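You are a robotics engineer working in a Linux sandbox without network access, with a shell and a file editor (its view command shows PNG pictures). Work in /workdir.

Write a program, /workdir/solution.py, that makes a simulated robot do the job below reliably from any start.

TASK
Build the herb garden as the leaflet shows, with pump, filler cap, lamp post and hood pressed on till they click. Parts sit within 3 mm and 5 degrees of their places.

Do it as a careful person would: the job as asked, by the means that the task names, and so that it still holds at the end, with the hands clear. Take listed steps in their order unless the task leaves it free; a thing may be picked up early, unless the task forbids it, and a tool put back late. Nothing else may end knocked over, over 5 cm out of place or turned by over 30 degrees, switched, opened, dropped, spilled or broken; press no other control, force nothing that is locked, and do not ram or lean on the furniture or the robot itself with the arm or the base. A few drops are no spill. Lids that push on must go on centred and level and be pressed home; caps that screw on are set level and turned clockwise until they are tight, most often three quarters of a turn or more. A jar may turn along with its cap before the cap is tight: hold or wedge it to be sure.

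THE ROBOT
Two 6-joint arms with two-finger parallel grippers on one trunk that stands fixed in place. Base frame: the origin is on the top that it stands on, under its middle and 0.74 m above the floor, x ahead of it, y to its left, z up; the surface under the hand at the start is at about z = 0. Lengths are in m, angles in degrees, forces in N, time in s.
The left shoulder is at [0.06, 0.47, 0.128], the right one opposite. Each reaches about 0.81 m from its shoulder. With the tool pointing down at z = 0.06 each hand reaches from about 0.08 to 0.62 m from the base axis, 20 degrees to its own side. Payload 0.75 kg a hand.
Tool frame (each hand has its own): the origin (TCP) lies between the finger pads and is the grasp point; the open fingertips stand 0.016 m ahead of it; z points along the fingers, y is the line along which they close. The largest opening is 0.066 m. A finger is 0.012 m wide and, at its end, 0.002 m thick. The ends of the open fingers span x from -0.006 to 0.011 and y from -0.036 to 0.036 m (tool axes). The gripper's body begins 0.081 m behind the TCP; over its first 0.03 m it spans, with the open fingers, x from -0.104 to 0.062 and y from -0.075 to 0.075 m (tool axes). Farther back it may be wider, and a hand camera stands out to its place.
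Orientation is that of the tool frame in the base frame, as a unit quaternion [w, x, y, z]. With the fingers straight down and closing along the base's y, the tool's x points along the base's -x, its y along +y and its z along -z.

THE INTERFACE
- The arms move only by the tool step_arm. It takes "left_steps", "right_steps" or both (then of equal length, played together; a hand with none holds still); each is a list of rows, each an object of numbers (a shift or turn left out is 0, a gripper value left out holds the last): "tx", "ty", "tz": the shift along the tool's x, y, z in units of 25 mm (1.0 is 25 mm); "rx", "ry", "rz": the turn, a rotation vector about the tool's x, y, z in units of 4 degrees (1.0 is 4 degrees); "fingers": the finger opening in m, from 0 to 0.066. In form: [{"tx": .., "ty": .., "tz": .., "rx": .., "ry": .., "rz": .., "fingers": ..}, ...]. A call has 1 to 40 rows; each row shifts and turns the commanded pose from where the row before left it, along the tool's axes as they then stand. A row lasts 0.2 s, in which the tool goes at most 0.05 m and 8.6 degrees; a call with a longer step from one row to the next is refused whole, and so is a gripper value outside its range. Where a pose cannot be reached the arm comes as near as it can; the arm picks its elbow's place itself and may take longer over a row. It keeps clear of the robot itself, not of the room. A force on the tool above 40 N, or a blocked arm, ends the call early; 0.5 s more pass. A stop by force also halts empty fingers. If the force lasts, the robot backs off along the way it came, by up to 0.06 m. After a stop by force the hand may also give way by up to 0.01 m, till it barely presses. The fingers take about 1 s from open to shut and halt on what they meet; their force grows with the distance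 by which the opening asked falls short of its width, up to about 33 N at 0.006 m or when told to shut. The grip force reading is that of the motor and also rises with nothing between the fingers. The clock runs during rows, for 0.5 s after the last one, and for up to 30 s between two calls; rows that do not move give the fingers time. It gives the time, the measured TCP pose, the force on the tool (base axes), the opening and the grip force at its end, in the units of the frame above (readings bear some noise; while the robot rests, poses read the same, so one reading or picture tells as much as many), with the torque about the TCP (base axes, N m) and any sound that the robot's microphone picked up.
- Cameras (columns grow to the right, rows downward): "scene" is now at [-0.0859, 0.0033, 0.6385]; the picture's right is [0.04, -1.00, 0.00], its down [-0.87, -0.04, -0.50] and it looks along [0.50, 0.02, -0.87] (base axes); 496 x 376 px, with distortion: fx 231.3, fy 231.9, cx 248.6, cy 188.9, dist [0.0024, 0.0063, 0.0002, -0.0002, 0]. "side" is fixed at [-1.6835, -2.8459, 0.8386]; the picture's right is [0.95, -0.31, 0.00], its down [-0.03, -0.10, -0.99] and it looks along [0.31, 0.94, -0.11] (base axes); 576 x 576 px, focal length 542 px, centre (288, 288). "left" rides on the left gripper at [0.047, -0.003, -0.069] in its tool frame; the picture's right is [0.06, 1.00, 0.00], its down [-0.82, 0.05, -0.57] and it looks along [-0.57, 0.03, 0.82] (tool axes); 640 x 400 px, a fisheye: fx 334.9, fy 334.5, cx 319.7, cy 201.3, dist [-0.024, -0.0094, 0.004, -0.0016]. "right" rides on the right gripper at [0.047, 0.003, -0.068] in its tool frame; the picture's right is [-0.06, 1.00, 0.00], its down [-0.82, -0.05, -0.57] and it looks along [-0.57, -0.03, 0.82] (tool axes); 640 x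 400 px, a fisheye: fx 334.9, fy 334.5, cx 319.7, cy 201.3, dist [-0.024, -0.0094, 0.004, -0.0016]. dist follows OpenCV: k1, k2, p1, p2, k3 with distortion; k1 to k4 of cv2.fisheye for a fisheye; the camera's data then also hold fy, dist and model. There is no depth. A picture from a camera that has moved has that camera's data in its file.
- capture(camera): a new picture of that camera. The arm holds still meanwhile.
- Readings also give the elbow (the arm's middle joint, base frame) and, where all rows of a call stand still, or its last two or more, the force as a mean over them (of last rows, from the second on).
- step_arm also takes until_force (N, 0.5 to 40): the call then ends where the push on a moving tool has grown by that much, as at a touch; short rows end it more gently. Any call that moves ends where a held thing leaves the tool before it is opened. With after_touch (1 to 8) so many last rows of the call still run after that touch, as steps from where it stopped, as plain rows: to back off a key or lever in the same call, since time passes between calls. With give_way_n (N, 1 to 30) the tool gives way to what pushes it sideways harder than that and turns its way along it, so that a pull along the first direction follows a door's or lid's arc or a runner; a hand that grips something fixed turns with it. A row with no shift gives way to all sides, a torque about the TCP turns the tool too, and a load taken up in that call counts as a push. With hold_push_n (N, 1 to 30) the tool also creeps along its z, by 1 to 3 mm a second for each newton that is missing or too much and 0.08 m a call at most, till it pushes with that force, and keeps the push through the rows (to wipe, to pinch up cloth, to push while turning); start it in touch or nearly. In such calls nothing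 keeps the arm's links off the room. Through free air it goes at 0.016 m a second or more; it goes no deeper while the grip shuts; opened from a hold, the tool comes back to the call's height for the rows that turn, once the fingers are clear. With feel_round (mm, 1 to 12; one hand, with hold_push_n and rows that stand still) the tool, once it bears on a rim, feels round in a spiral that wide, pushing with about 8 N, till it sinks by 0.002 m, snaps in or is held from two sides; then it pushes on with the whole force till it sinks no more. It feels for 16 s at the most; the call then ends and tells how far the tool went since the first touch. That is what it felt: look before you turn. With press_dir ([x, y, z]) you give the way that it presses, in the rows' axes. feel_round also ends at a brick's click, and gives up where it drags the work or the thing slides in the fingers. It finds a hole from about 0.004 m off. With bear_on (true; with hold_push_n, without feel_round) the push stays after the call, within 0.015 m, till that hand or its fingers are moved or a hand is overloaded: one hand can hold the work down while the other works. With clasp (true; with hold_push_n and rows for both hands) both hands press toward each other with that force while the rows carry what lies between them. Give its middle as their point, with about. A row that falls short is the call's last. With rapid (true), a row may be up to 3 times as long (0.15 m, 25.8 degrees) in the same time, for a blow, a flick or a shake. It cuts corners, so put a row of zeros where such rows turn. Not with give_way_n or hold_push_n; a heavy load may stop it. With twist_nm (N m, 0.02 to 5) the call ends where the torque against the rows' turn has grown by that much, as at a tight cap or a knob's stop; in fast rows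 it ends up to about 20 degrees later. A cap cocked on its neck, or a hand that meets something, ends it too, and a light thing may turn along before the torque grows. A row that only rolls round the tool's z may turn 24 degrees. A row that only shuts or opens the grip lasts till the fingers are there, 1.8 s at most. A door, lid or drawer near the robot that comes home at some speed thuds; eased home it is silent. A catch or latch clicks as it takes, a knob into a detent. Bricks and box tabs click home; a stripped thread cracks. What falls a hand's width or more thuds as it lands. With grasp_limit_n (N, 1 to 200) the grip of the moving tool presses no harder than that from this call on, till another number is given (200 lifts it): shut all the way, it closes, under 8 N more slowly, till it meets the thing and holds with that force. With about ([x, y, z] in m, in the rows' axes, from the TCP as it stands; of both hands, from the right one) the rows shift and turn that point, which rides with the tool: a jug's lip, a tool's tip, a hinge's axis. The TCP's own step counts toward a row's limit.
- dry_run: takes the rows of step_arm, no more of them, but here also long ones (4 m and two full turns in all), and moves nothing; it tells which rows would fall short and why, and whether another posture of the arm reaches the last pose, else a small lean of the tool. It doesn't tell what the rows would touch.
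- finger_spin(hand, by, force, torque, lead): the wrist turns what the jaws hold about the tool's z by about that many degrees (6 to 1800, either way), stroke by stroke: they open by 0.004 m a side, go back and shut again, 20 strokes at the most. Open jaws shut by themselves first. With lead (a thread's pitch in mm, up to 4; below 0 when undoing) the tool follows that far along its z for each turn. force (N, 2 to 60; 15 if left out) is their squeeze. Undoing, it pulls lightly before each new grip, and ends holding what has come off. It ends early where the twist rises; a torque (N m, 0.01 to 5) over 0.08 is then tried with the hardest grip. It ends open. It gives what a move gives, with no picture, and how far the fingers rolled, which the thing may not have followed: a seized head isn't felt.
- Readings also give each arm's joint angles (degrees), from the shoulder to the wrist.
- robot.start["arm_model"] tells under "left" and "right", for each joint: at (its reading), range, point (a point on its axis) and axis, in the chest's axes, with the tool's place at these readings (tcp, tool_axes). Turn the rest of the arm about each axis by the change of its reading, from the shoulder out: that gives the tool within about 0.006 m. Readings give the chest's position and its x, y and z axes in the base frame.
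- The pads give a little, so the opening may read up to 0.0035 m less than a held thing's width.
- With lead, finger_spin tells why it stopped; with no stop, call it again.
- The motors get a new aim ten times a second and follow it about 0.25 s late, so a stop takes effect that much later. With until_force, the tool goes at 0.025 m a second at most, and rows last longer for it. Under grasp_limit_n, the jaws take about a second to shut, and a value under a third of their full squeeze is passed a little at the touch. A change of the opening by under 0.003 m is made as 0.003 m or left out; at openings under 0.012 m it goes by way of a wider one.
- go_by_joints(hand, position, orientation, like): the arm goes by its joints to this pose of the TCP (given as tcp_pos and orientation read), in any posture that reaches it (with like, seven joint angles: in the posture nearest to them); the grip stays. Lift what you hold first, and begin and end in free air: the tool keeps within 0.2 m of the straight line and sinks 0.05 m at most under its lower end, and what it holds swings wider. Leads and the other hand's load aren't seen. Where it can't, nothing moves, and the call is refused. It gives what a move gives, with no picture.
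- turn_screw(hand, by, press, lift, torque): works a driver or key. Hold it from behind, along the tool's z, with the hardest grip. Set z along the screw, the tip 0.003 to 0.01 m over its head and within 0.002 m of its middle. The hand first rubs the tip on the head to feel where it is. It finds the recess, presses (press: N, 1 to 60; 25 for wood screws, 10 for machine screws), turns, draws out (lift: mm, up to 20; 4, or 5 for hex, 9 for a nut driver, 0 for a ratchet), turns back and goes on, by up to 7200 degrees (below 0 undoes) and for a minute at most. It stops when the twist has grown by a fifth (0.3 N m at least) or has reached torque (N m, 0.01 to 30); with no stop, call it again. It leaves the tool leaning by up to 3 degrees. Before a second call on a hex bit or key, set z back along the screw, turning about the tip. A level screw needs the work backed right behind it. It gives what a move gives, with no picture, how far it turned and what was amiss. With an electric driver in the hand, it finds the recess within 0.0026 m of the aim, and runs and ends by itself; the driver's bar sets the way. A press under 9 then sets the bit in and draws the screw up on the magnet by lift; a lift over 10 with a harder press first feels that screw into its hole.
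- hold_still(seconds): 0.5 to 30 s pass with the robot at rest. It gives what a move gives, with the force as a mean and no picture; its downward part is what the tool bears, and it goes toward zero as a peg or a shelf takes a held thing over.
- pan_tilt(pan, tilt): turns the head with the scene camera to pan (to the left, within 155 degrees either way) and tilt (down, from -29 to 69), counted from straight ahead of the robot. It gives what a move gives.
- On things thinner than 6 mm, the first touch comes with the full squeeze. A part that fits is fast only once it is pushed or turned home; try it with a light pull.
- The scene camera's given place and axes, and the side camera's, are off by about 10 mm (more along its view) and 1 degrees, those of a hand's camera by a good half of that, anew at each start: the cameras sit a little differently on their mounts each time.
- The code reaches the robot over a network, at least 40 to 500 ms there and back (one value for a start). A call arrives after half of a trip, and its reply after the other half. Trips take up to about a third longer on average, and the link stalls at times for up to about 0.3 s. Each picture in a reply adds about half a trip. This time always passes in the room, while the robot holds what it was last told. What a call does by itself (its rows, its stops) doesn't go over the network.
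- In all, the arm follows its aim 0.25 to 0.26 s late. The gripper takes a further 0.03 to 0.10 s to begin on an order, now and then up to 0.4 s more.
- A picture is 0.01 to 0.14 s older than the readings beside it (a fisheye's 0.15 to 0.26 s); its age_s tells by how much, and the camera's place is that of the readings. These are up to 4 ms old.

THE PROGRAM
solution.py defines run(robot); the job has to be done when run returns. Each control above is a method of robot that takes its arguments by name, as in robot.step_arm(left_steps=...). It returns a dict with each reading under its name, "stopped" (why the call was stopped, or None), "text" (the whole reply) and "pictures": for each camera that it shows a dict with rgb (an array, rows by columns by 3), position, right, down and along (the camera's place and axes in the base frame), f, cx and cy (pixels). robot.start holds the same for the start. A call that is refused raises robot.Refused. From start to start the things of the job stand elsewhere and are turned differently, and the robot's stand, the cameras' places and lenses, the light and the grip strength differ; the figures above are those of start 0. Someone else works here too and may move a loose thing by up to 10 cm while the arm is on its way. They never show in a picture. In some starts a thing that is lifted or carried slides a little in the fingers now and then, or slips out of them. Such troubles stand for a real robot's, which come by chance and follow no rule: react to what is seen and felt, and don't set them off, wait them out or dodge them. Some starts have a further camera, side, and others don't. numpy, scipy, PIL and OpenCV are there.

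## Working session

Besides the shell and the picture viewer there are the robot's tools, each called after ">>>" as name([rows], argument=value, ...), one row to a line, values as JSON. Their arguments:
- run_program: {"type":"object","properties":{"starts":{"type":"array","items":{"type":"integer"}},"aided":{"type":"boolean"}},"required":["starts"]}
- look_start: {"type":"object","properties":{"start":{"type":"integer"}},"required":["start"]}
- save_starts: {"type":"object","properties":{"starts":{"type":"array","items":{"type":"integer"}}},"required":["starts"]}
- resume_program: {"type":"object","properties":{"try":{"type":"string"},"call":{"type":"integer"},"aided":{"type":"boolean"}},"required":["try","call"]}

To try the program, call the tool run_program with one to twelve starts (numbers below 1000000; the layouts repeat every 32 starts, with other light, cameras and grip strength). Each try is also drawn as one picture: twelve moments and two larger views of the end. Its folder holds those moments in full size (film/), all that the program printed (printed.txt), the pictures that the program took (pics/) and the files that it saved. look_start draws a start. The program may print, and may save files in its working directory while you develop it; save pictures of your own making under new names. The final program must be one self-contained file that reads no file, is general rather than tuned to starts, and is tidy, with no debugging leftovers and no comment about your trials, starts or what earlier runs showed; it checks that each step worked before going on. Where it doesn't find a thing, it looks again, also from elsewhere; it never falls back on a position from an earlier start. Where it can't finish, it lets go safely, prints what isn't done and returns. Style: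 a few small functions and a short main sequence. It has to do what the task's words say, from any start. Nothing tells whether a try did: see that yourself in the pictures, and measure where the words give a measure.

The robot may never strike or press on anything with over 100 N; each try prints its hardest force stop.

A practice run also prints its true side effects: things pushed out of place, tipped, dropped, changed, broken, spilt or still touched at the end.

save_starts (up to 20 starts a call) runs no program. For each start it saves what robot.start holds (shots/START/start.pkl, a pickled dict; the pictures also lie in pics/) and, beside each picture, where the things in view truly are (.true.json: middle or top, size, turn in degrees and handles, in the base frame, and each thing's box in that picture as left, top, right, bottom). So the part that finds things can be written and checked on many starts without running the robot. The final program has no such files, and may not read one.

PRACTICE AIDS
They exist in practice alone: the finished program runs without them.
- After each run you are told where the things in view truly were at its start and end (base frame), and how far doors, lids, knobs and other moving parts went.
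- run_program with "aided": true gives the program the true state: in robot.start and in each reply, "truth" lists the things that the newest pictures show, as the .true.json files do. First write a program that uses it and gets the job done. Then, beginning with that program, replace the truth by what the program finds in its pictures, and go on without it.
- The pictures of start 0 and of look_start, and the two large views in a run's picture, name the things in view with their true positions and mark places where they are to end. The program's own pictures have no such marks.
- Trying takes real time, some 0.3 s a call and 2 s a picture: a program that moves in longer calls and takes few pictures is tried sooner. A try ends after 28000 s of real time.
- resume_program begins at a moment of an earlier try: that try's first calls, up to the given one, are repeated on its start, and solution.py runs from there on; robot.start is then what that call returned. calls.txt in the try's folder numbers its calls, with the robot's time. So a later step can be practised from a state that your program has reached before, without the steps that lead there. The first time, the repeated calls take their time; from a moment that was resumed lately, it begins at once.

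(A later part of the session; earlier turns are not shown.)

```bash
cd /workdir; cat src/a_geom.py src/b_kin.py src/c_view.py
```

```text
import math
from collections import namedtuple
from functools import lru_cache

import numpy as np
import cv2
from scipy.spatial import cKDTree
from scipy.spatial.transform import Rotation

X, Y, Z = np.eye(3)


# ---------------------------------------------------------------- poses

def unit(v):
    v = np.asarray(v, float)
    return v / (np.linalg.norm(v, axis=-1, keepdims=True) + 1e-12)


def pose(position=(0, 0, 0), axes=None):
    T = np.eye(4)
    T[:3, 3] = position
    if axes is not None:
        T[:3, :3] = axes
    return T


def shift(x=0.0, y=0.0, z=0.0):
    return pose((x, y, z))


def turn(axis, degrees):
    k = unit(axis)
    K = np.array([[0, -k[2], k[1]], [k[2], 0, -k[0]], [-k[1], k[0], 0]])
    a = np.radians(degrees)
    return pose(axes=np.eye(3) + np.sin(a) * K + (1 - np.cos(a)) * K @ K)


def inverse(T):
    return pose(-T[:3, :3].T @ T[:3, 3], T[:3, :3].T)


def apply(T, points):
    return np.asarray(points) @ T[:3, :3].T + T[:3, 3]


def motion(step):
    """The pose for a shift (m) and a rotation vector (rad)."""
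    return pose(step[:3], cv2.Rodrigues(np.array(step[3:6], float))[0])


def step_of(T):
    return np.r_[T[:3, 3], Rotation.from_matrix(T[:3, :3]).as_rotvec()]


def angle(u, v):
    return np.degrees(np.arccos(np.clip(unit(u) @ unit(v), -1, 1)))


def heading(v):
    return np.degrees(np.arctan2(v[1], v[0]))


def frame(position, z, y):
    """The pose with this z axis and its y axis as near as can be to y."""
    z = unit(z)
    y = unit(y - (y @ z) * z)
    return pose(position, np.column_stack([np.cross(y, z), y, z]))


# ---------------------------------------------------------------- arm kinematics

UPPER_ARM, FOREARM, HAND = np.array([0.0595, 0, 0.3]), 0.3, 0.2
FLANGE = np.array([[0, 0, 1.0], [0, 1, 0], [-1, 0, 0]])
LOWEST = np.array([-165, -95, 12, -160, 14, -165.0])
HIGHEST = np.array([165, 66, 168, 160, 119, 165.0])


def spin(axis, degrees):
    """The rotation matrix about axis 0, 1 or 2."""
    c, s = math.cos(math.radians(degrees)), math.sin(math.radians(degrees))
    return np.array(([[1, 0, 0], [0, c, -s], [0, s, c]], [[c, 0, s], [0, 1, 0], [-s, 0, c]],
                     [[c, -s, 0], [s, c, 0], [0, 0, 1]])[axis])


def forward(q):
    """The tool's pose seen from the shoulder, for six joint angles."""
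    R = spin(2, q[0]) @ spin(1, q[1])
    elbow = R @ UPPER_ARM
    R = R @ spin(1, q[2] - 90)
    wrist = elbow + FOREARM * R[:, 0]
    R = R @ spin(0, q[3]) @ spin(1, q[4]) @ spin(0, q[5]) @ FLANGE
    return pose(wrist + HAND * R[:, 2], R)


def backward(T):
    """The joint angles for a tool pose seen from the shoulder, or None beyond reach."""
    x, y, z = T[:3, 3] - HAND * T[:3, 2]
    out, upper = math.hypot(x, y), math.hypot(UPPER_ARM[0], UPPER_ARM[2])
    span, crank = math.hypot(out, z), math.atan2(UPPER_ARM[0], UPPER_ARM[2])
    if not 0.1 < span < upper + FOREARM:
        return None
    rise = math.atan2(z, out) + math.acos((upper ** 2 + span ** 2 - FOREARM ** 2) / (2 * upper * span))
    bend = math.acos((upper ** 2 + FOREARM ** 2 - span ** 2) / (2 * upper * FOREARM))
    q = np.degrees([math.atan2(y, x), math.pi / 2 - crank - rise, crank + math.pi - bend])
    M = (spin(2, q[0]) @ spin(1, q[1] + q[2] - 90)).T @ T[:3, :3] @ FLANGE.T
    wrist = math.atan2(M[1, 0], -M[2, 0]), math.acos(max(-1, min(1, M[0, 0]))), math.atan2(M[0, 1], M[0, 2])
    return np.concatenate([q, np.degrees(wrist)])


def jacobian(q):
    """The tool's shift (m) and turn (rad) in base axes per degree of each joint."""
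    T = forward(q)
    J = np.array([step_of(inverse(T) @ forward(q + 0.01 * e)) for e in np.eye(6)]).T / 0.01
    return np.vstack([T[:3, :3] @ J[:3], T[:3, :3] @ J[3:]])


def rows_along(path):
    """The rows of step_arm that lead the tool through these joint angles."""
    poses = [forward(q) for q in path]
    steps = [step_of(inverse(a) @ b) / ([0.025] * 3 + [np.radians(4)] * 3) for a, b in zip(poses, poses[1:])]
    return [dict(zip(('tx', 'ty', 'tz', 'rx', 'ry', 'rz'), map(float, step))) for step in steps]


# ---------------------------------------------------------------- pictures

def sample(image, uv, mode=cv2.INTER_LINEAR):
    flat = np.asarray(uv, np.float32).reshape(-1, 2)
    padded = np.vstack([flat, np.zeros((1024 - len(flat) % 1024, 2), np.float32)]).reshape(-1, 1024, 2)
    values = cv2.remap(image, padded, None, mode, borderMode=cv2.BORDER_CONSTANT)
    return values.reshape((-1,) + image.shape[2:])[:len(flat)].reshape(np.shape(uv)[:-1] + image.shape[2:])


class View:
    """A picture with its camera's lens and pose; clear marks the pixels that show the room."""

    def __init__(self, picture):
        self.focal = np.array([picture['f'], picture.get('fy', picture['f'])])
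        self.centre = np.array([picture['cx'], picture['cy']])
        self.fisheye = picture.get('model') == 'fisheye'
        self.bend = np.asarray(picture.get('dist', np.zeros(5)), float)
        self.pose = frame(picture['position'], picture['along'], np.array(picture['down'], float))
        self.image = cv2.GaussianBlur(picture['rgb'].astype(np.float32), (0, 0), 0.8)
        self.clear = np.zeros(self.image.shape[:2], np.uint8)
        self.clear[3:-3, 3:-3] = 1
        if self.fisheye:
            row, column = np.indices(self.clear.shape)
            self.clear[np.hypot(column - self.centre[0], row - self.centre[1]) > 325] = 0

    @property
    def eye(self):
        return self.pose[:3, 3]

    def project(self, points):
        local = apply(inverse(self.pose), points)
        r, k = np.hypot(local[..., 0], local[..., 1]) + 1e-12, self.bend
        if self.fisheye:
            a = np.minimum(np.arctan2(r, local[..., 2]), 1.4)
            b = a * a
            a = a * (1 + b * (k[0] + b * (k[1] + b * (k[2] + b * k[3]))))
        else:
            a = np.minimum(r / np.maximum(local[..., 2], 1e-6), 2.2)
            a = a * (1 + a * a * (k[0] + a * a * k[1]))
        return self.centre + self.focal * local[..., :2] * (a / r)[..., None]

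    def shows(self, uv):
        return sample(self.clear, uv, cv2.INTER_NEAREST) > 0

    def cover(self, outline, grow):
        """Marks what lies within this closed line of points as hidden."""
        points = np.vstack([np.linspace(a, b, 8) for a, b in zip(outline, np.roll(outline, -1, 0))])
        uv = [self.project(points).round().astype(np.int32)]
        cv2.fillPoly(self.clear, uv, 0)
        cv2.polylines(self.clear, uv, True, 0, 2 * grow)

    def edge_maps(self, blur):
        """For eight directions, how near each pixel is to an edge that runs that way."""
        gx, gy = cv2.Sobel(self.image, -1, 1, 0, scale=0.125), cv2.Sobel(self.image, -1, 0, 1, scale=0.125)
        xx, yy, xy = (gx * gx).sum(2), (gy * gy).sum(2), (gx * gy).sum(2)
        size = np.sqrt(xx + yy)
        crisp = np.clip((size - cv2.blur(size, (9, 9)) - 0.7) / 3, 0, 1) * self.clear
        way = 0.5 * np.arctan2(2 * xy, xx - yy) + np.pi / 2
        disc = cv2.getStructuringElement(cv2.MORPH_ELLIPSE, (blur | 1, blur | 1))
        maps = [(255 * crisp * (np.abs(np.cos(way - k * np.pi / 8)) > 0.95)).astype(np.uint8) for k in range(8)]
        return np.array([cv2.blur(cv2.dilate(cv2.blur(m, (2, 2)), disc), (blur | 1, blur | 1)) for m in maps])


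# ---------------------------------------------------------------- shapes

def rectangle(x0, x1, y0, y1, z):
    return np.array([[x0, y0, z], [x1, y0, z], [x1, y1, z], [x0, y1, z]]) / 1000


def circle(radius, z, x=0.0, y=0.0):
    a = np.arange(24) * np.pi / 12
    return np.c_[x + radius * np.cos(a), y + radius * np.sin(a), np.full(24, z)] / 1000


class Shape:
    """Convex solids and the edges that they show, built from sizes in millimetres."""

    def __init__(self, spacing, dark=False):
        self.spacing, self.dark = spacing / 1000, dark
        self.edges = np.zeros((0, 4, 3))
        self.sharp = np.zeros(0, bool)
        self.solids = []
        self.skin = np.zeros((0, 3))

    def edge(self, a, b, face, other_face, sharp=True):
        count = max(1, round(np.linalg.norm(b - a) / self.spacing))
        points = np.linspace(a, b, 2 * count + 1)[1::2]
        rest = np.broadcast_to([unit(b - a), face, other_face], (count, 3, 3))
        self.edges = np.concatenate([self.edges, np.concatenate([points[:, None], rest], 1)])
        self.sharp = np.r_[self.sharp, np.full(count, sharp)]

    def mark(self, ring, face=Z):
        for a, b in zip(ring, np.roll(ring, -1, 0)):
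            self.edge(a, b, face, face)
        return self

    def loft(self, low, high, drawn='low side high', solid=True):
        following = np.roll(np.arange(len(low)), -1)
        faces = unit(np.cross(low[following] - low, high - low))
        for i, j in enumerate(following):
            if 'low' in drawn:
                self.edge(low[i], low[j], faces[i], -Z)
            if 'high' in drawn:
                self.edge(high[i], high[j], faces[i], Z)
            if 'side' in drawn:
                self.edge(low[j], high[j], faces[i], faces[j], sharp=len(low) == 4)
        if solid:
            normals = np.vstack([faces, -Z, Z])
            self.solids.append((normals, (normals * np.vstack([low, low[0], high[0]])).sum(1)))
            for ring in np.linspace(low, high, 2 + int((high - low)[0, 2] / (4 * self.spacing))):
                self.skin = np.vstack([self.skin, self.dots(ring)])
        return self

    def dots(self, ring):
        if len(ring) > 4:
            return ring[::2]
        return np.vstack([np.linspace(a, b, 1 + int(np.linalg.norm(b - a) / (4 * self.spacing)), endpoint=False)
                          for a, b in zip(ring, np.roll(ring, -1, 0))])

    def box(self, x0, x1, y0, y1, z0, z1, **how):
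        return self.loft(rectangle(x0, x1, y0, y1, z0), rectangle(x0, x1, y0, y1, z1), **how)

    def cone(self, r0, r1, z0, z1, x=0.0, y=0.0, **how):
        return self.loft(circle(r0, z0, x, y), circle(r1, z1, x, y), **how)

    def distance(self, points):
        """How far the points are outside the shape at least; below zero inside it."""
        return np.min([(points @ normals.T - offsets).max(-1) for normals, offsets in self.solids], 0)

    def hides(self, eye, points, margin=-0.0004):
        hidden = np.zeros(len(points), bool)
        for normals, offsets in self.solids:
            rate = (points - eye) @ normals.T
            t = (offsets + margin - normals @ eye) / np.where(np.abs(rate) < 1e-12, 1e-12, rate)
            enter, leave = np.where(rate < 0, t, 0).max(1), np.where(rate >= 0, t, 1).min(1)
            hidden |= np.minimum(leave, 1) > np.maximum(enter, 0)
        return hidden

    def seen_from(self, eye):
        """The edge points in sight, their directions, and the outward directions of those on the outline."""
        front = np.einsum('nk,njk->nj', eye - self.edges[:, 0], self.edges[:, 2:]) > 0
        outline = front[:, 0] != front[:, 1]
        chosen = np.flatnonzero(outline | (self.sharp & front.any(1)))
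        chosen = chosen[~self.hides(eye, self.edges[chosen, 0])]
        edges = self.edges[chosen]
        return edges[:, 0], edges[:, 1], (edges[:, 2] + edges[:, 3]) * outline[chosen, None]


# ---------------------------------------------------------------- fitting shapes to pictures

Fit = namedtuple('Fit', 'pose information share count')


def in_sight(view, points, others):
    """Which of these points the view shows, with other things in the way."""
    seen = view.shows(view.project(points))
    if seen.any():
        middle = points[seen].mean(0) - view.eye
        width = np.linalg.norm(points[seen] - view.eye - middle, axis=1).max()
        for other in others:
            offset = other.middle - view.eye
            along = np.clip(offset @ middle / (middle @ middle), 0, 1)
            if np.linalg.norm(offset - along * middle) < other.radius + width:
                back = inverse(other.pose)
                seen &= ~other.shape.hides(apply(back, view.eye), apply(back, points))
    return seen


def edges_in_sight(shape, T, view, others=()):
    edges = shape.seen_from(apply(inverse(T), view.eye))
    seen = in_sight(view, apply(T, edges[0]), others)
    return [values[seen] for values in edges]


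def match_edges(view, T, edges, reach, dark):
    """Per edge point: its pixels per step of the pose, the pixels to the picture's edge, and that edge's strength."""
    points, tangents, outward = edges
    across = unit(np.cross(points - apply(inverse(T), view.eye), tangents))
    uv, ahead, aside = view.project(apply(T, [points, points + 1e-4 * tangents, points + 1e-4 * across]))
    along = unit(ahead - uv)
    normal = np.c_[along[:, 1], -along[:, 0]]
    scale = ((aside - uv) * normal).sum(1) / 1e-4
    offsets = np.arange(-reach - 2.0, reach + 3)
    line = uv[:, None] + offsets[:, None] * normal[:, None]
    before, middle, after = sample(view.image, [line + k * along[:, None] for k in (-1.5, 0, 1.5)])
    profile = (before + middle + after) / 3
    slope = (profile[:, 2:] - profile[:, :-2]) / 2
    size = np.linalg.norm(slope, axis=2)
    if dark:
        way = np.sign((outward * across).sum(1) * scale)[:, None]
        size = np.where(way == 0, size, np.maximum(way * slope.sum(2) / 3 - 2.5, 0))
    a, b, c = size[:, :-2], size[:, 1:-1], size[:, 2:]
    slant = np.linalg.norm(after - before, axis=2)[:, 2:-2] / 3
    strength = np.maximum(b - slant, 0) * (b >= a) * (b > c) * view.shows(line[:, 2:-2])
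    place = offsets[2:-2] + np.clip(0.5 * (a - c) / np.minimum(a - 2 * b + c, -1e-6), -0.5, 0.5)
    best = np.arange(len(points)), np.argmax(np.minimum(strength, 10) * np.exp(-(1.3 * place / reach) ** 2), 1)
    return scale[:, None] * np.c_[across, np.cross(points, across)], place[best], strength[best]


def doubt(shifts, turns):
    """The covariance of a pose, from its standard errors in millimetres and degrees."""
    return np.diag(np.r_[np.ones(3) * shifts * 0.001, np.ones(3) * np.radians(turns)] ** 2)


def fit_edges(edges_for, guess, views, covariance, reaches, dark=False):
    """The pose near the guess that lays the edges given by edges_for(pose, view) on those of the pictures."""
    T, prior = guess, np.linalg.inv(covariance)
    for reach in reaches:
        shown = [(view, edges_for(T, view)) for view in views]
        matches = [match_edges(view, T, edges, reach, dark) for view, edges in shown if len(edges[0])]
        if not matches:
            return Fit(guess, np.zeros((6, 6)), 0.0, 0)
        J, miss, strength = (np.concatenate(values) for values in zip(*matches))
        step, pull = np.zeros(6), prior @ step_of(inverse(guess) @ T)
        for _ in range(3):
            weight = 0.7 * (strength > 1.5) * np.minimum(strength / 8, 1) / (1 + ((miss - J @ step) * 4 / reach) ** 2)
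            information = J.T @ (J * weight[:, None])
            step = np.linalg.solve(information + prior, J.T @ (weight * miss) - pull)
        T = T @ motion(step)
    return Fit(T, information, float(np.mean((np.abs(miss - J @ step) < 1.2) & (strength > 1.5))), len(miss))


def fit(shape, guess, views, covariance, reaches=(8, 5, 3, 2), others=()):
    return fit_edges(lambda T, view: edges_in_sight(shape, T, view, others), guess, views, covariance, reaches,
                     shape.dark)


def edge_support(view, maps, edges, poses):
    """For many poses at once: how well these edge points lie on edges of the picture, and the share in view."""
    few = slice(None, None, 1 + len(edges[0]) // 120)
    ends = np.array([edges[0][few], edges[0][few] + 0.002 * edges[1][few]], np.float32)
    support, shown = [], []
    for some in np.array_split(np.asarray(poses, np.float32), 1 + len(poses) // 500):
        uv, ahead = view.project(ends[:, None] @ some[:, :3, :3].transpose(0, 2, 1) + some[:, None, :3, 3])
        way = np.round(np.arctan2(*(ahead - uv).T[::-1]).T * 8 / np.pi).astype(int) % 8
        seen = view.shows(uv)
        column, row = (uv.round().astype(int) * seen[..., None]).transpose(2, 0, 1)
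        support.append((maps[way, row, column] * seen).mean(1) / 255)
        shown.append(seen.mean(1))
    return np.concatenate(support), np.concatenate(shown)


def scatter(T, covariance, count):
    """Poses spread round T."""
    steps = np.random.default_rng(0).normal(size=(count, 6)) @ np.linalg.cholesky(covariance).T
    poses = np.tile(np.eye(4), (count, 1, 1))
    poses[:, :3, :3], poses[:, :3, 3] = Rotation.from_rotvec(steps[:, 3:]).as_matrix(), steps[:, :3]
    return T @ poses


def fit_from_afar(shape, guess, view, covariance, count=4000):
    """Like fit, for a guess that is too far off for the nearest edges to be the right ones."""
    poses = scatter(guess, covariance, count)
    support, shown = edge_support(view, view.edge_maps(15), shape.seen_from(apply(inverse(guess), view.eye)), poses)
    starts = poses[np.argsort(-support / (shown + 0.3))[:10]]
    fits = [fit(shape, T, [view], covariance, (24, 16, 12, 8, 5, 3)) for T in starts]
    best = max(fits, key=lambda found: found.share * found.count ** 0.3)
    return fit(shape, best.pose, [view], covariance)
```

```bash
cd /workdir; cat src/d_parts.py src/e_arm.py
```

```text
# ---------------------------------------------------------------- the kit
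# Each shape has its origin under the middle of its foot as it stands in the finished garden.

BOARD_TOP = 0.016
HOLES = (-118, -56, 56, 118)


def tank_shape():
    shape = Shape(5).box(-62, 62, -155, 155, 0, 75, solid=False).mark(rectangle(-58, 58, -151, 151, 75))
    for wall in ((-62, -58, -155, 155, 0, 75), (58, 62, -155, 155, 0, 75), (-62, 62, -155, -151, 0, 75),
                 (-62, 62, 151, 155, 0, 75), (-58, 58, -151, 151, 0, 6)):
        shape.box(*wall, drawn='')
    shape.spacing = 0.003
    shape.box(-3.2, 35, -24.3, 24.3, 6, 9.5, solid=False).mark(rectangle(1.3, 30.5, -19.7, 19.7, 9.5))
    shape.cone(12.8, 12.8, 6, 29, x=-43, drawn='side high').mark(circle(9.3, 29, -43))
    return shape.box(62, 89, -18, 18, 0, 75).mark(rectangle(70.7, 81.3, -10.4, 10.4, 75))


def deck_shape():
    shape = Shape(5).box(-62, 62, -155, 155, 8, 12, drawn='high').box(-57, 57, -150, 150, 0, 8, drawn='')
    shape.cone(16, 16, 12, 34, drawn='side high').mark(circle(12.7, 34)).mark(circle(6.2, 12, -43)[::2])
    for y in HOLES:
        shape.mark(circle(19.2, 12, 0, y))
    return shape


def hood_shape():
    shape = Shape(4).box(-101, -51, -135, 135, 0, 15).mark(rectangle(-82, -70, -122, 122, 15))
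    return shape.box(-51, -13, -12, 12, 1, 14).box(-13, 13, -18, 18, 0, 22)


SHAPES = {
    'tank': tank_shape(),
    'pump': Shape(2, dark=True).box(-15, 15, -20, 20, 0, 34).cone(5, 5, 34, 46, drawn='side high'),
    'float': Shape(2).cone(9, 9, 0, 34.5, drawn='side high').cone(2.9, 2.9, 34.5, 88, drawn='side high'),
    'deck': deck_shape(),
    'cap': Shape(2).cone(19.4, 19.4, 0, 14).mark(circle(16.5, 0), -Z),
    'pot': Shape(2.5, dark=True).cone(15, 18.2, 0, 40.5, drawn='low side').cone(23.4, 23.4, 40.5, 51).mark(circle(16.9, 51)),
    'plug': Shape(2.5, dark=True).cone(11.3, 14.7, 0, 58).mark(circle(4, 58)[::2]),
    'dome': Shape(2.5).cone(27, 27, 0, 28.3).cone(27, 18, 28.3, 40, drawn='side high'),
    'post': Shape(4).box(-5, 5, -10, 10, 0, 25).box(-7, 7, -12, 12, 25, 250),
    'hood': hood_shape(),
    'board': Shape(12).box(-161, 161, -433.5, 433.5, 0, 16, drawn='high'),
    'leaflet': Shape(10).loft(rectangle(0, 175, -210, 210, 0), rectangle(170, 175, -210, 210, 243)),
}


class Thing:
    def __init__(self, kind, T, shape=None):
        self.kind, self.pose, self.shape = kind, T, shape or SHAPES[kind]
        self.centre = (self.shape.skin.min(0) + self.shape.skin.max(0)) / 2
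        self.radius = np.linalg.norm(self.shape.skin - self.centre, axis=1).max()

    @property
    def middle(self):
        return apply(self.pose, self.centre)


def surroundings():
    """The bench, the walls, the neighbouring bench and the robot's own feet and mast."""
    blocks = [(-300, 900, -900, 900, -50, 0), (-300, 900, 600, 700, 0, 900), (738, 900, -900, 900, 0, 900),
              (100, 900, -900, -620, 0, 150), (500, 900, -900, -620, 0, 280), (-110, 40, -40, 40, 0, 700)]
    shapes = [Shape(500).box(*block, drawn='') for block in blocks] + [Shape(20).cone(54, 54, 0, 15, drawn='')]
    for y in (-470, 470):
        shapes.append(Shape(20).cone(110, 108, 0, 25, 60, y, drawn='').cone(80, 68, 25, 165, 60, y, drawn=''))
    return [Thing('fixed', np.eye(4), shape) for shape in shapes]


# ---------------------------------------------------------------- the arms

OPEN = 0.066
STILL = {'tx': 0.0}
TIP = np.array([0.0035, 0, 0.0166])
READING_DOUBT = doubt(0.5, 0.08)
MOUNT_DOUBT = doubt([3.7, 3.7, 7], 0.45)
ERROR_SIZES = np.r_[2, 1, 1, 3, 3, 3, 0.014, 0.014, 0.004, [0.005] * 3, np.sqrt(np.diag(MOUNT_DOUBT))]
FINGER = np.array([[8.45, 0, 16.6], [-1.45, 0, 16.7], [-18.35, 4.67, -30], [-28, 7.3, -56], [-28, 60, -56],
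                   [29, 60, -50], [29, 40, -38], [17.75, 22, -30], [8.45, 1.97, 16.6]]) / 1000


def finger_outline(width):
    """The edges of both fingers that their camera sees."""
    shape = Shape(2.5, dark=True)
    for side in (1, -1):
        corners = (FINGER + [0, width / 2, 0]) * [1, side, 1]
        for a, b, start, end in ((0, 1, 0.1, 0.9), (1, 2, 0.04, 0.8), (7, 8, 0.3, 0.96)):
            a, b = corners[a], corners[b]
            to_eye = unit([0.047, 0, -0.068] - a)
            out = side * unit(np.cross(b - a, to_eye))
            shape.edge(a + start * (b - a), a + end * (b - a), unit(out + 2 * to_eye), unit(out - 2 * to_eye))
    return shape


def lag(q, way):
    """How far the motors' aim leads the joints that have just turned this way (0: they stand midway)."""
    elbow = 0.306 * math.sin(math.radians(q[1] + 11.2))
    hand = HAND * forward(np.r_[0, q[1:]])[:3, 2]
    middle = [0, -0.81 - 2.8 * elbow - 1.1 * hand[0], -0.39, 2.3 * hand[1], -hand[0], 0]
    return middle + way * np.array([0.16, 0.87 + 1.45 * elbow, 0.41, 0.15, 0.2, 0.16])


def paced(path, stride):
    """The path of joint angles resampled, with a soft start and end; stride is the longest step in metres."""
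    poses = [forward(q) for q in path]
    steps = np.array([step_of(inverse(a) @ b) for a, b in zip(poses, poses[1:])])
    sizes = np.max([np.linalg.norm(steps[:, :3], axis=1), 0.28 * np.linalg.norm(steps[:, 3:], axis=1),
                    0.004 * np.abs(np.diff(path, axis=0)).max(1)], 0)
    gone = np.r_[0, np.cumsum(sizes + 1e-9)]
    count = int(gone[-1] / stride) + 3 if gone[-1] > 0.004 else 1
    speeds = np.minimum(np.minimum(np.arange(count), np.arange(count)[::-1]) + 1, 3)
    marks = gone[-1] * np.cumsum(speeds) / speeds.sum()
    return list(np.array([np.interp(marks, gone, joint) for joint in np.array(path).T]).T)


class Arm:
    """One arm. Its true geometry is learnt from what its camera sees of its own fingers and of the tank."""

    def __init__(self, robot, side):
        self.robot, self.side, self.outward = robot, side, 1 if side == 'left' else -1
        self.signs = np.array([-1, 1, 1, -1, 1, -1]) if side == 'left' else np.ones(6)
        self.shoulder = np.add(robot.start['chest position'], robot.start['arm_model'][side]['point'][1])
        along, right = [-0.574, 0.0346 * self.outward, 0.8182], [0.0603 * self.outward, 0.9982, 0]
        self.drawn_mount = frame([0.047, -0.003 * self.outward, -0.0682], along, np.cross(along, right))
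        self.errors, self.error_doubt = np.zeros(18), np.diag(ERROR_SIZES ** 2)
        self.sightings = []
        self.load, self.held = None, np.eye(4)
        self.read(robot.start)
        self.aim = self.q + lag(self.q, 0)

    def read(self, reply):
        q = np.delete(reply[self.side + '_joint angles'], 2) * self.signs
        T = pose(reply[self.side + '_tcp_pos'] - self.shoulder,
                 Rotation.from_quat(np.roll(reply[self.side + '_orientation'], -1)).as_matrix())
        other = backward(T)
        self.q = q if other is None or np.abs(other - q).max() > 0.4 else (q + other) / 2
        self.width, self.force = reply[self.side + '_gripper_width'], np.array(reply[self.side + '_ft_force'])
        self.text, self.stopped = reply['text'], reply['stopped']

    def tool_at(self, q, errors=None):
        errors = self.errors if errors is None else errors
        return pose(self.shoulder) @ motion(errors[6:12]) @ forward(q + errors[:6])

    @property
    def tool(self):
        return self.tool_at(self.q)

    def mount(self, errors=None):
        return self.drawn_mount @ motion((self.errors if errors is None else errors)[12:])

    def joints_for(self, T):
        q = backward(inverse(pose(self.shoulder) @ motion(self.errors[6:12])) @ T)
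        if q is None:
            return None
        q = q - self.errors[:6]
        return q if (q > LOWEST).all() and (q < HIGHEST).all() else None

    # -- seeing

    def capture(self):
        return View(self.robot.capture(camera=self.side)['pictures'][self.side])

    def look(self):
        return self.placed(self.capture())

    def placed(self, view):
        view.pose = self.tool @ self.mount()
        for side in (1, -1):
            view.cover(apply(self.tool, (FINGER + [0, self.width / 2, 0]) * [1, side, 1]), 5)
        return view

    def expected(self, q, target, errors):
        """Where the camera should see a target; without one, where it should see the fingers."""
        return inverse(self.mount(errors)) @ (np.eye(4) if target is None else inverse(self.tool_at(q, errors)) @ target)

    def misfit(self, q, target, seen):
        """How far a sighting is from what is expected, and how that changes with the arm's errors."""
        misses = np.array([step_of(inverse(seen) @ self.expected(q, target, self.errors + 1e-3 * ERROR_SIZES * nudge))
                           for nudge in np.vstack([np.zeros(18), np.eye(18)])])
        return misses[0], (misses[1:] - misses[0]).T / (1e-3 * ERROR_SIZES)

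    def learn(self, view, shape, target):
        """Improves the arm's geometry from a shape of known pose in the view; tells whether it was found."""
        expected = self.expected(self.q, target, self.errors)
        J = self.misfit(self.q, target, expected)[1]
        noise = READING_DOUBT / (25 if target is None else 1)
        covariance = J @ self.error_doubt @ J.T + noise
        found = fit(shape, view.pose @ expected, [view], 4 * covariance, (12, 8, 5, 3, 2))
        if found.share < 0.9 and np.trace(covariance[:3, :3]) > 0.003 ** 2:
            found = max(found, fit_from_afar(shape, view.pose @ expected, view, 1.3 * covariance), key=lambda f: f.share)
        if found.share < 0.6 or found.count < 50:
            return False
        weight = np.linalg.solve(np.eye(6) + found.information @ noise, found.information)
        self.sightings.append((self.q, target, inverse(view.pose) @ found.pose, weight))
        for _ in range(3 if len(self.sightings) < 16 else 1):
            H, g = np.diag(ERROR_SIZES ** -2.0), self.errors / ERROR_SIZES ** 2
            for *sighting, weight in self.sightings:
                miss, J = self.misfit(*sighting)
                weight = weight / (1 + miss @ weight @ miss / 30 * (len(self.sightings) > 12))
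                H, g = H + J.T @ weight @ J, g + J.T @ weight @ miss
            self.errors, self.error_doubt = self.errors - np.linalg.solve(H, g), np.linalg.inv(H)
        return True

    def calibrate_on(self, tank):
        """Takes a picture; returns whether both the fingers and the tank were found in it."""
        view = self.capture()
        return self.learn(view, finger_outline(self.width), None) and self.learn(self.placed(view), tank.shape, tank.pose)

    # -- moving

    def step(self, rows, **options):
        self.read(self.robot.step_arm(**{self.side + '_steps': rows}, **options))

    def send(self, aims, **options):
        path = [self.aim]
        for aim in aims:
            step = step_of(inverse(forward(path[-1])) @ forward(aim))
            parts = 1 + int(max(np.linalg.norm(step[:3]) / 0.046, np.linalg.norm(step[3:]) / 0.135))
            path += list(np.linspace(path[-1], aim, parts + 1)[1:])
        rows = rows_along(path) + [STILL] * 2
        for some in np.array_split(rows, 1 + (len(rows) - 1) // 40):
            self.step(list(some), **options)
            if self.stopped:
                break
        self.aim = self.q.copy() if self.stopped else path[-1]

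    def follow(self, path, stride=0.03, free=True):
        """Moves through these joint angles, leading each joint by what its friction holds back."""
        start, path = self.q, paced([self.q] + list(path), stride)
        aims, way = [], np.zeros(6)
        for before, q in zip([start] + path, path):
            way = np.where(np.abs(q - before) > 0.02, np.sign(q - before), way)
            aims.append(q + lag(q, way))
        self.send(aims)
        if free and not self.stopped:
            lead, low, high = self.aim - self.q, lag(self.q, -1), lag(self.q, 1)
            moved = (self.q - path[max(0, len(path) - 4)] if len(path) > 3 else self.q - start) * way > 0.08
            self.aim += 0.7 * (np.where(moved, lag(self.q, way), np.clip(lead, low, high)) - lead)

    def line(self, start, end):
        """The joint angles along the straight way between two poses, or None where the arm cannot go."""
        step = step_of(inverse(start) @ end)
        count = 1 + int(max(np.linalg.norm(step[:3]) / 0.015, np.linalg.norm(step[3:]) / 0.1))
        path = [self.joints_for(start @ motion(step * k / count)) for k in range(1, count + 1)]
        return None if any(q is None for q in path) else path

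    def glide(self, T, stride=0.012, free=True):
        path = self.line(self.tool, T)
        if path is None:
            raise Trouble('out of reach')
        self.follow(path, stride, free)

    def settle(self, T, across=0.001, height=0.0015, tries=5):
        """Corrects the pose till the fingertips are where they are meant to be."""
        for _ in range(tries):
            miss = apply(self.tool, TIP) - apply(T, TIP)
            if np.hypot(*miss[:2]) < across and abs(miss[2]) < height:
                break
            self.glide(T)

    def fingers(self, width, force=200):
        self.step([{'fingers': float(np.clip(width, 0, OPEN))}, STILL], grasp_limit_n=force)


class Trouble(Exception):
    """A step did not work out; the message says why."""
```

```bash
cd /workdir; cat src/f_plan.py src/g_find.py src/h_job.py
```

```text
# ---------------------------------------------------------------- keeping clear

DOWN = pose(axes=np.diag([-1.0, 1.0, -1.0]))
AMPLE = 0.03


@lru_cache(None)
def hand_shape(width):
    """The gripper in its tool frame, opened by so many millimetres."""
    shape = Shape(2)
    sections = [(-29, 29, 7.3, 42, -81), (-29, 29, 7.3, 42, -58), (-18.4, 21, 4.7, 22, -30), (-1.5, 8.5, 0, 2, 16.6)]
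    for side in (1, -1):
        rings = [rectangle(x0, x1, *sorted([side * (width / 2 + y0), side * (width / 2 + y1)]), z)
                 for x0, x1, y0, y1, z in sections]
        for low, high, spacing in zip(rings, rings[1:], (0.008, 0.005, 0.002)):
            shape.spacing = spacing
            shape.loft(low, high, drawn='')
    shape.spacing = 0.006
    shape.box(-36, 36, -75, 75, -115, -81, drawn='').box(-40, 35, -35, 35, -190, -115, drawn='')
    shape.box(29, 62, -18, 18, -95, -62, drawn='')
    return shape.loft(rectangle(-113, -40, -22, 22, -140), rectangle(-104, -95, -22, 22, -94), drawn='')


def gap(shape, T, things, least=AMPLE):
    """The distance of a shape at this pose from the nearest of the things, if that is under least."""
    points, back = apply(T, shape.skin), inverse(T)
    for thing in things:
        near = points[np.linalg.norm(points - thing.middle, axis=1) < thing.radius + AMPLE]
        if len(near):
            distance = thing.shape.distance(apply(inverse(thing.pose), near)).min()
            if distance < 0.02 and thing.radius < 0.3:
                distance = min(distance, shape.distance(apply(back @ thing.pose, thing.shape.skin)).min())
            least = min(least, distance)
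    return least


def links_gap(arm, q, things):
    """The distance of the arm's links from the tall things, and of its hand from its upper arm."""
    true = q + arm.errors[:6]
    R, T = spin(2, true[0]) @ spin(1, true[1]), forward(true)
    corner, elbow, wrist = R[:, 2] * UPPER_ARM[2], R @ UPPER_ARM, T[:3, 3] - HAND * T[:3, 2]
    points = apply(pose(arm.shoulder) @ motion(arm.errors[6:12]), np.vstack([corner, np.linspace(elbow, wrist, 7)]))
    least = min(thing.shape.distance(apply(inverse(thing.pose), points)).min() for thing in things
                if thing.middle[2] > 0.09) - 0.042
    hand = apply(T, hand_shape(66).skin) @ R
    hand[:, 2] -= np.clip(hand[:, 2], 0, UPPER_ARM[2])
    return min(least, np.linalg.norm(hand, axis=1).min() - 0.04)


def room_at(arm, q, things, width, loaded=True):
    T = arm.tool_at(q)
    least = gap(hand_shape(round(1000 * width)), T, things, links_gap(arm, q, things))
    if loaded and arm.load:
        least = gap(arm.load.shape, T @ arm.held, things, least)
    return min(least, AMPLE)


def strain(q):
    """Grows as the joints near their limits, where no correction would be left."""
    if q is None:
        return np.inf
    margin = np.minimum(q - LOWEST, HIGHEST - q) / [1, 1, 2, 1, 1, 1]
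    return np.inf if margin.min() < 3 else float((20 / margin ** 2).sum() + 0.3 * (q[3] / 100) ** 2)


def route(arm, goal, things):
    """A way by the joints to the goal that keeps the arm and its load well clear of the things."""
    def room_on(a, b, needed):
        travel = max(np.abs(b - a).max() / 6, np.linalg.norm((forward(a) - forward(b))[:3, 3]) / 0.02)
        for q in np.random.default_rng(0).permutation(np.linspace(a, b, 2 + int(travel))):
            if room_at(arm, q, things, arm.width) < needed:
                return False
        return True

    def raised(q, height):
        straight = arm.joints_for(shift(z=height) @ arm.tool_at(q))
        return np.maximum(q - height * np.array([0, 70, 60, 0, 0, 0]), LOWEST) if straight is None else straight

    start = arm.q
    ways = [[raised(start, a), raised(goal, b)] for a in (0, 0.04, 0.09, 0.15, 0.22) for b in (0, 0.04, 0.09, 0.15, 0.22)]
    ways.sort(key=lambda way: np.abs(way[0] - start).sum() + np.abs(way[1] - goal).sum())
    detours = (start + goal) / 2 + np.random.default_rng(0).normal(size=(40, 6)) * [25, 20, 25, 20, 20, 20]
    ways += [[raised(start, 0.04), np.clip(q, LOWEST, HIGHEST), raised(goal, 0.04)] for q in detours]
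    ends = [room_at(arm, q, things, arm.width) - 0.002 for q in (start, goal)]
    for wanted in (0.022, 0.012, 0.005):
        for way in ways:
            if (all(room_on(a, b, min(wanted, *ends) if way is ways[0] and wanted < 0.02 else wanted)
                    for a, b in zip(way, way[1:]))
                    and room_on(start, way[0], min(wanted, ends[0])) and room_on(way[-1], goal, min(wanted, ends[1]))):
                corners = [start] + way + [goal]
                return [q for a, b in zip(corners, corners[1:]) for q in np.linspace(a, b, 9)[1:]]
    raise Trouble('no free way for the %s arm' % arm.side)


def viewpoint(arm, target, distance, things, near, earlier=(), apart=25):
    """Joint angles, as close to near as may be, from which the camera sees the target between the open fingers."""
    offset = shift(distance * 0.375 - 0.047, 0, 0.068 - distance * 0.927)
    options = []
    for tilt in (0, 15, 30, 45, 60):
        for bearing in range(0, 360, 30 if tilt else 360):
            leaning = pose(target) @ turn(Z, bearing) @ turn(Y, tilt) @ turn(Z, -bearing)
            for roll in range(0, 360, 30):
                T = leaning @ turn(Z, roll) @ DOWN @ offset
                q = arm.joints_for(T)
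                sight = target - (T @ arm.drawn_mount)[:3, 3]
                if strain(q) < 2 and angle(sight, -Z) < 62 and all(angle(sight, target - view.eye) > apart for view in earlier):
                    options.append((np.linalg.norm((q - near) * [1.5, 1.5, 1, 1, 1, 0.5]), q, sight))
    for _, q, sight in sorted(options, key=lambda option: option[0]):
        line = target - np.linspace(0.3, 1, 12)[:, None] * sight
        if room_at(arm, q, things, OPEN) > 0.015 and all(
                thing.shape.distance(apply(inverse(thing.pose), line)).min() > 0.008 for thing in things):
            return q
    return None


# ---------------------------------------------------------------- grasps

ROUND = tuple(range(0, 360, 15))
Grip = namedtuple('Grip', 'pose width cost')
Plan = namedtuple('Plan', 'cost arm grip goal')


def grips(height, width, leans, across=Y, beside=0.0, forth=0.0, cost=0.0):
    """Grasps with the fingertips just past a point of the part, leaning about the line along which they close."""
    centre = shift(forth / 1000, beside / 1000, height / 1000) @ turn(Z, heading(across) - 90)
    return [Grip(centre @ turn(Y, lean) @ DOWN @ pose(0.004 * Z - TIP), width / 1000, cost + (lean / 60) ** 2)
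            for lean in leans]


def both_ways(*leans):
    return sorted({sign * lean for lean in leans for sign in (1, -1)})


# For each kind: its grasps, the turns about its upright that leave it looking the same, and the grip force.
HANDLING = {
    'pump': (grips(21, 40, both_ways(0, 10, 20, 30, 40, 45, 50, 60)), (0, 180), 200),
    'float': (grips(78, 6, both_ways(0, 10, 20, 30, 45, 60)), ROUND, 200),
    'deck': (grips(23, 32, both_ways(15, 22, 30, 38)), ROUND, 200),
    'cap': (grips(8.5, 39, both_ways(0, 10, 20, 30, 40, 45, 50, 60)), ROUND, 200),
    'pot': (grips(47.5, 47, both_ways(0, 12, 24, 36, 48, 60, 75, 90)), ROUND, 15),
    'plug': (grips(51, 28.4, both_ways(0, 12, 24, 36, 48, 60, 75, 90)), ROUND, 6),
    'dome': (grips(19, 54, both_ways(0, 12, 24, 36, 48, 60, 75)), ROUND, 10),
    'post': (grips(135, 24, both_ways(45, 55, 65, 75)), (0, 180), 200),
    'hood': (grips(8, 50, both_ways(25, 32, 40), X, -26, -76), (0,), 200),
}


def opening_for(grip):
    return min(OPEN, grip.width + 0.016)


def reach_cost(arm, T, width, things, limit=np.inf):
    """How awkward it is to bring the open hand straight down to this pose; infinite if it cannot be done."""
    path = [arm.joints_for(T)]
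    cost = strain(path[0])
    if cost < limit:
        path += [arm.joints_for(shift(z=height) @ T) for height in (0.015, 0.04)]
        cost = max(strain(q) for q in path)
    least = AMPLE
    for q in path:
        if cost + 0.006 / least >= limit:
            return np.inf
        least = min(least, room_at(arm, q, things, width, loaded=False))
        if least < 0.0015:
            return np.inf
    return cost + 0.006 / least


def cheapest_reach(arm, poses, grip, things, limit):
    """Of these poses of a part, the cost and index of the one at which the grip is most easily made."""
    best = limit, None
    tools = [T @ grip.pose for T in poses]
    for index in sorted(range(len(poses)), key=lambda k: strain(arm.joints_for(tools[k]))):
        slope = 8 * tools[index][2, 1] ** 2
        cost = slope + reach_cost(arm, tools[index], opening_for(grip), things, best[0] - slope)
        if cost < best[0]:
            best = cost, index
    return best


def plan_move(arm, part, goals, things):
    """The easiest way to take the part and bring it to one of the goal poses, or None."""
    all_grips, spins, _ = HANDLING[part.kind]
    best = Plan(12.0, arm, None, None)
    for grip in sorted(all_grips, key=lambda grip: grip.cost):
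        turned = [turn(Z, degrees) for degrees in spins]
        taking, spin_index = cheapest_reach(arm, [part.pose @ T for T in turned], grip, things, best.cost - grip.cost)
        if spin_index is None:
            continue
        grasp = Grip(turned[spin_index] @ grip.pose, grip.width, grip.cost)
        putting, goal_index = cheapest_reach(arm, goals, grasp, things, best.cost - grip.cost - taking)
        if goal_index is not None:
            best = Plan(grip.cost + taking + putting, arm, grasp, goals[goal_index])
    return best if best.grip else None


# ---------------------------------------------------------------- finding things

DARK, GREEN, RED, PALE = 1, 2, 3, 4
CELL = 0.004


def white_of(views):
    """The colour that this camera gives to grey."""
    pixels = np.vstack([view.image[::4, ::4][view.clear[::4, ::4] > 0] for view in views])
    level = pixels.mean(1)
    pixels = pixels[(level > np.median(level)) & (np.ptp(pixels, axis=1) < 0.25 * level) & (pixels.max(1) < 245)]
    return np.median(pixels / pixels.mean(1, keepdims=True), 0).astype(np.float32)


def tints_of(view, white):
    """Marks the pixels that have the colour of a part."""
    r, g, b = cv2.split(cv2.blur(view.image, (3, 3)) / white)
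    top = np.maximum(np.maximum(r, g), b) + 1
    level = np.percentile(top[::4, ::4][view.clear[::4, ::4] > 0], 60)
    tints = np.zeros(top.shape, np.uint8)
    tints[(g - b) - 1.2 * (r - g) > 0.06 * top] = PALE
    tints[top < level * (0.6 - 0.45 * np.maximum(r - b, 0) / top)] = DARK
    tints[g - np.maximum(r, b) > 0.18 * top + 4] = GREEN
    tints[r - np.maximum(g, b) > 0.45 * top + 8] = RED
    return tints


def agreement(points, views, screens=()):
    """For each tint and point, how well the views agree that the point has this tint."""
    votes = np.zeros((5, len(points)), np.float32)
    for view in views:
        near = np.flatnonzero(np.linalg.norm(points - view.eye, axis=1) < 0.5)
        uv = view.project(points[near])
        tint, seen = sample(view.tints, uv, cv2.INTER_NEAREST), view.shows(uv)
        plain = np.flatnonzero(seen & (tint == 0))
        for screen in screens:
            back = inverse(screen.pose)
            seen[plain] &= ~screen.shape.hides(apply(back, view.eye), apply(back, points[near[plain]]))
        votes[tint[seen], near[seen]] += 1
    return votes / (votes + votes[0] + 0.6)


class Hull:
    """The cells of space that look like a part from all sides, apart from those of the known things."""

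    def __init__(self, views, things, low, high):
        self.low = np.array(low) - 16 * CELL
        size = ((np.array(high) - self.low) / (2 * CELL)).astype(int) + 8
        coarse = np.indices(size - 16).reshape(3, -1).T + 8
        likely = np.zeros(size, bool)
        likely[tuple(coarse.T)] = agreement(self.low + (2 * coarse + 0.5) * CELL, views)[1:].max(0) > 0.5
        self.cells = np.argwhere(likely.repeat(2, 0).repeat(2, 1).repeat(2, 2))
        self.size = 2 * size
        self.values = np.ones((5, len(self.cells)))
        for thing in things:
            self.clear(thing, 0.012 if thing.kind in ('fixed', 'leaflet') else 0.0 if thing.kind == 'board' else 0.005)
        screens = [thing for thing in things if thing.kind in ('tank', 'board')]
        self.values = np.clip(3 * agreement(self.points, views, screens) - 1.6, 0, 1)
        self.keep(self.values[1:].max(0) > 0)

    @property
    def points(self):
        return self.low + self.cells * CELL

    def keep(self, chosen):
        self.cells, self.values = self.cells[chosen], self.values[:, chosen]

    def clear(self, thing, margin):
        self.keep(thing.shape.distance(apply(inverse(thing.pose), self.points)) > margin)

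    def lump(self, tint):
        """The middle of the thickest lump of a tint and how full the space round it is."""
        points, values = self.points[self.values[tint] > 0], self.values[tint][self.values[tint] > 0]
        if not len(points):
            return np.zeros(3), 0.0
        tree = cKDTree(points)
        fullness = np.array([values[near].sum() for near in tree.query_ball_point(points[::3], 3.1 * CELL)]) / 123
        return points[3 * np.argmax(fullness)], fullness.max()

    def placings(self, kind, spot, count):
        """The poses of a part near this spot in which it best fills the hull."""
        tint, probes, turns = template(kind)
        origin = np.round((spot - self.low) / CELL).astype(int) - 24
        local = self.cells - origin
        inside = ((local >= 0) & (local < 49)).all(1)
        grid = np.zeros((49, 49, 49), np.float32)
        grid[tuple(local[inside].T)] = self.values[tint, inside]
        centres = np.argwhere(grid > 0.3)
        centres = centres[np.linalg.norm(centres - 24, axis=1) < 5.5]
        strides, flat = np.array([49 * 49, 49, 1]), grid.ravel()
        best = []
        for R, offsets in zip(turns, probes):
            values = flat[(centres @ strides)[:, None] + offsets @ strides]
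            scores = values[:, :PROBES].mean(1) - 0.7 * values[:, PROBES:].mean(1)
            best.append((scores.max(), pose(self.low + (origin + centres[scores.argmax()]) * CELL, R)))
        best.sort(key=lambda item: -item[0])
        return [(score, T @ pose(-Thing(kind, T).centre)) for score, T in best[:count]]


PROBES = 80
TINTS = {'pot': DARK, 'plug': DARK, 'pump': DARK, 'cap': GREEN, 'float': RED, 'dome': PALE}


@lru_cache(None)
def template(kind):
    """A part's tint, and for many turns of it the cells that lie within it and just outside it."""
    part = Thing(kind, np.eye(4))
    points = np.random.default_rng(0).uniform(-1, 1, (60000, 3)) * (part.radius + 0.007)
    depth = part.shape.distance(points + part.centre)
    points = np.vstack([points[depth < -0.001][:PROBES], points[(depth > 0.003) & (depth < 0.007)][:PROBES]])
    turns = [(turn(Z, bearing) @ turn(X, tilt) @ turn(Z, roll))[:3, :3] for tilt in range(0, 181, 18)
             for bearing in np.linspace(0, 360, 1 + int(22 * math.sin(math.radians(tilt))), endpoint=False)
             for roll in (range(0, 180, 22) if kind == 'pump' else [0])]
    return TINTS[kind], [np.round(points @ R.T / CELL).astype(int) for R in turns], turns


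def merit(found):
    return (found.share - 0.3) * found.count


def look_alikes(kind, T):
    """The poses in which a part has nearly the same outline as in this one."""
    if kind == 'pump':
        centre, turns = 0.017 * Z, Rotation.create_group('O').as_matrix()
        turns = [R for R in turns if R[:, 1].sum() > 0]
    else:
        centre, turns = Thing(kind, T).centre, [np.eye(3), spin(0, 180)]
    return [T @ pose(centre, R) @ pose(-centre) for R in turns]


def best_views(views, point, count):
    """The views that show this point from nearest."""
    showing = [view for view in views if view.shows(view.project(point + 0.012 * np.vstack([X, Y, -X, -Y]))).sum() > 2]
    return sorted(showing, key=lambda view: np.linalg.norm(view.eye - point))[:count]


def fit_part(kind, guess, views, others, shifts=4, turns=12, reaches=(8, 5, 3, 2)):
    """Fits a part to the views, turning it about its middle."""
    lever = np.eye(6)
    lever[:3, 3:] = np.cross(np.eye(3), Thing(kind, guess).centre)
    return fit(SHAPES[kind], guess, views, lever @ doubt(shifts, turns) @ lever.T, reaches, others)


def levelled(T, z):
    return shift(T[0, 3], T[1, 3], z) @ turn(Z, heading(T[:3, 0]))


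# ---------------------------------------------------------------- the bench

# Where the left hand stands to look round, seen from the tank: place, bearing, lean and roll.
LOOKOUTS = [((0.025, 0.15, 0.185), -55, 0, -30), ((0.075, 0.02, 0.135), -60, 15, -110), ((0.025, 0, 0.135), -60, 10, 60),
            ((-0.095, 0.02, 0.185), -75, 0, 75), ((-0.055, 0.1, 0.245), -70, -10, 40), ((0, 0.27, 0.17), -85, 5, 0),
            ((0.02, 0.32, 0.2), -160, 0, 0), ((0.08, 0.43, 0.2), -103, 12, 0), ((0.26, 0.46, 0.2), -130, 0, 0),
            ((0.22, 0.33, 0.17), -122, 10, 0), ((0.14, 0.32, 0.22), -5, -12, 0), ((0.22, 0.38, 0.2), 35, -5, 0),
            ((0.26, 0.26, 0.19), 95, -5, 0), ((0.06, 0.26, 0.22), 80, -8, 0), ((-0.06, 0.19, 0.2), 85, 5, 0),
            ((-0.02, 0.40, 0.23), -10, -8, 0)]


class Bench:
    """The arms and all that is known to stand round them."""

    def __init__(self, robot):
        self.robot = robot
        self.arms = [Arm(robot, 'left'), Arm(robot, 'right')]
        self.things = surroundings()
        self.tank = None

    def without(self, *things):
        return [thing for thing in self.things if thing not in things]

    def add(self, kind, T):
        self.things.append(Thing(kind, T))
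        return self.things[-1]

    def move(self, arm, q):
        arm.follow(route(arm, q, self.without(arm.load)))
        if arm.stopped:
            raise Trouble('the %s arm was stopped on its way' % arm.side)

    def park(self, arm):
        q = arm.joints_for(shift(0.27, 0.44 * arm.outward, 0.28) @ DOWN)
        if np.abs(q - arm.q).max() > 8:
            self.move(arm, q)

    def call_on(self, arm):
        for other in self.arms:
            if other is not arm:
                self.park(other)

    def look_round(self, arm):
        self.call_on(arm)
        side, good = arm.outward, 0
        for (x, y, z), bearing, lean, roll in LOOKOUTS:
            place = pose(apply(self.tank.pose, (x, side * y, z)))
            q = arm.joints_for(place @ turn(Z, side * bearing) @ turn(Y, -lean) @ turn(Z, side * roll) @ DOWN)
            if strain(q) < np.inf and room_at(arm, q, self.things, OPEN) > 0.01:
                self.move(arm, q)
                good += arm.calibrate_on(self.tank)
        if good < 4:
            raise Trouble('the %s hand does not see the tank' % arm.side)
```

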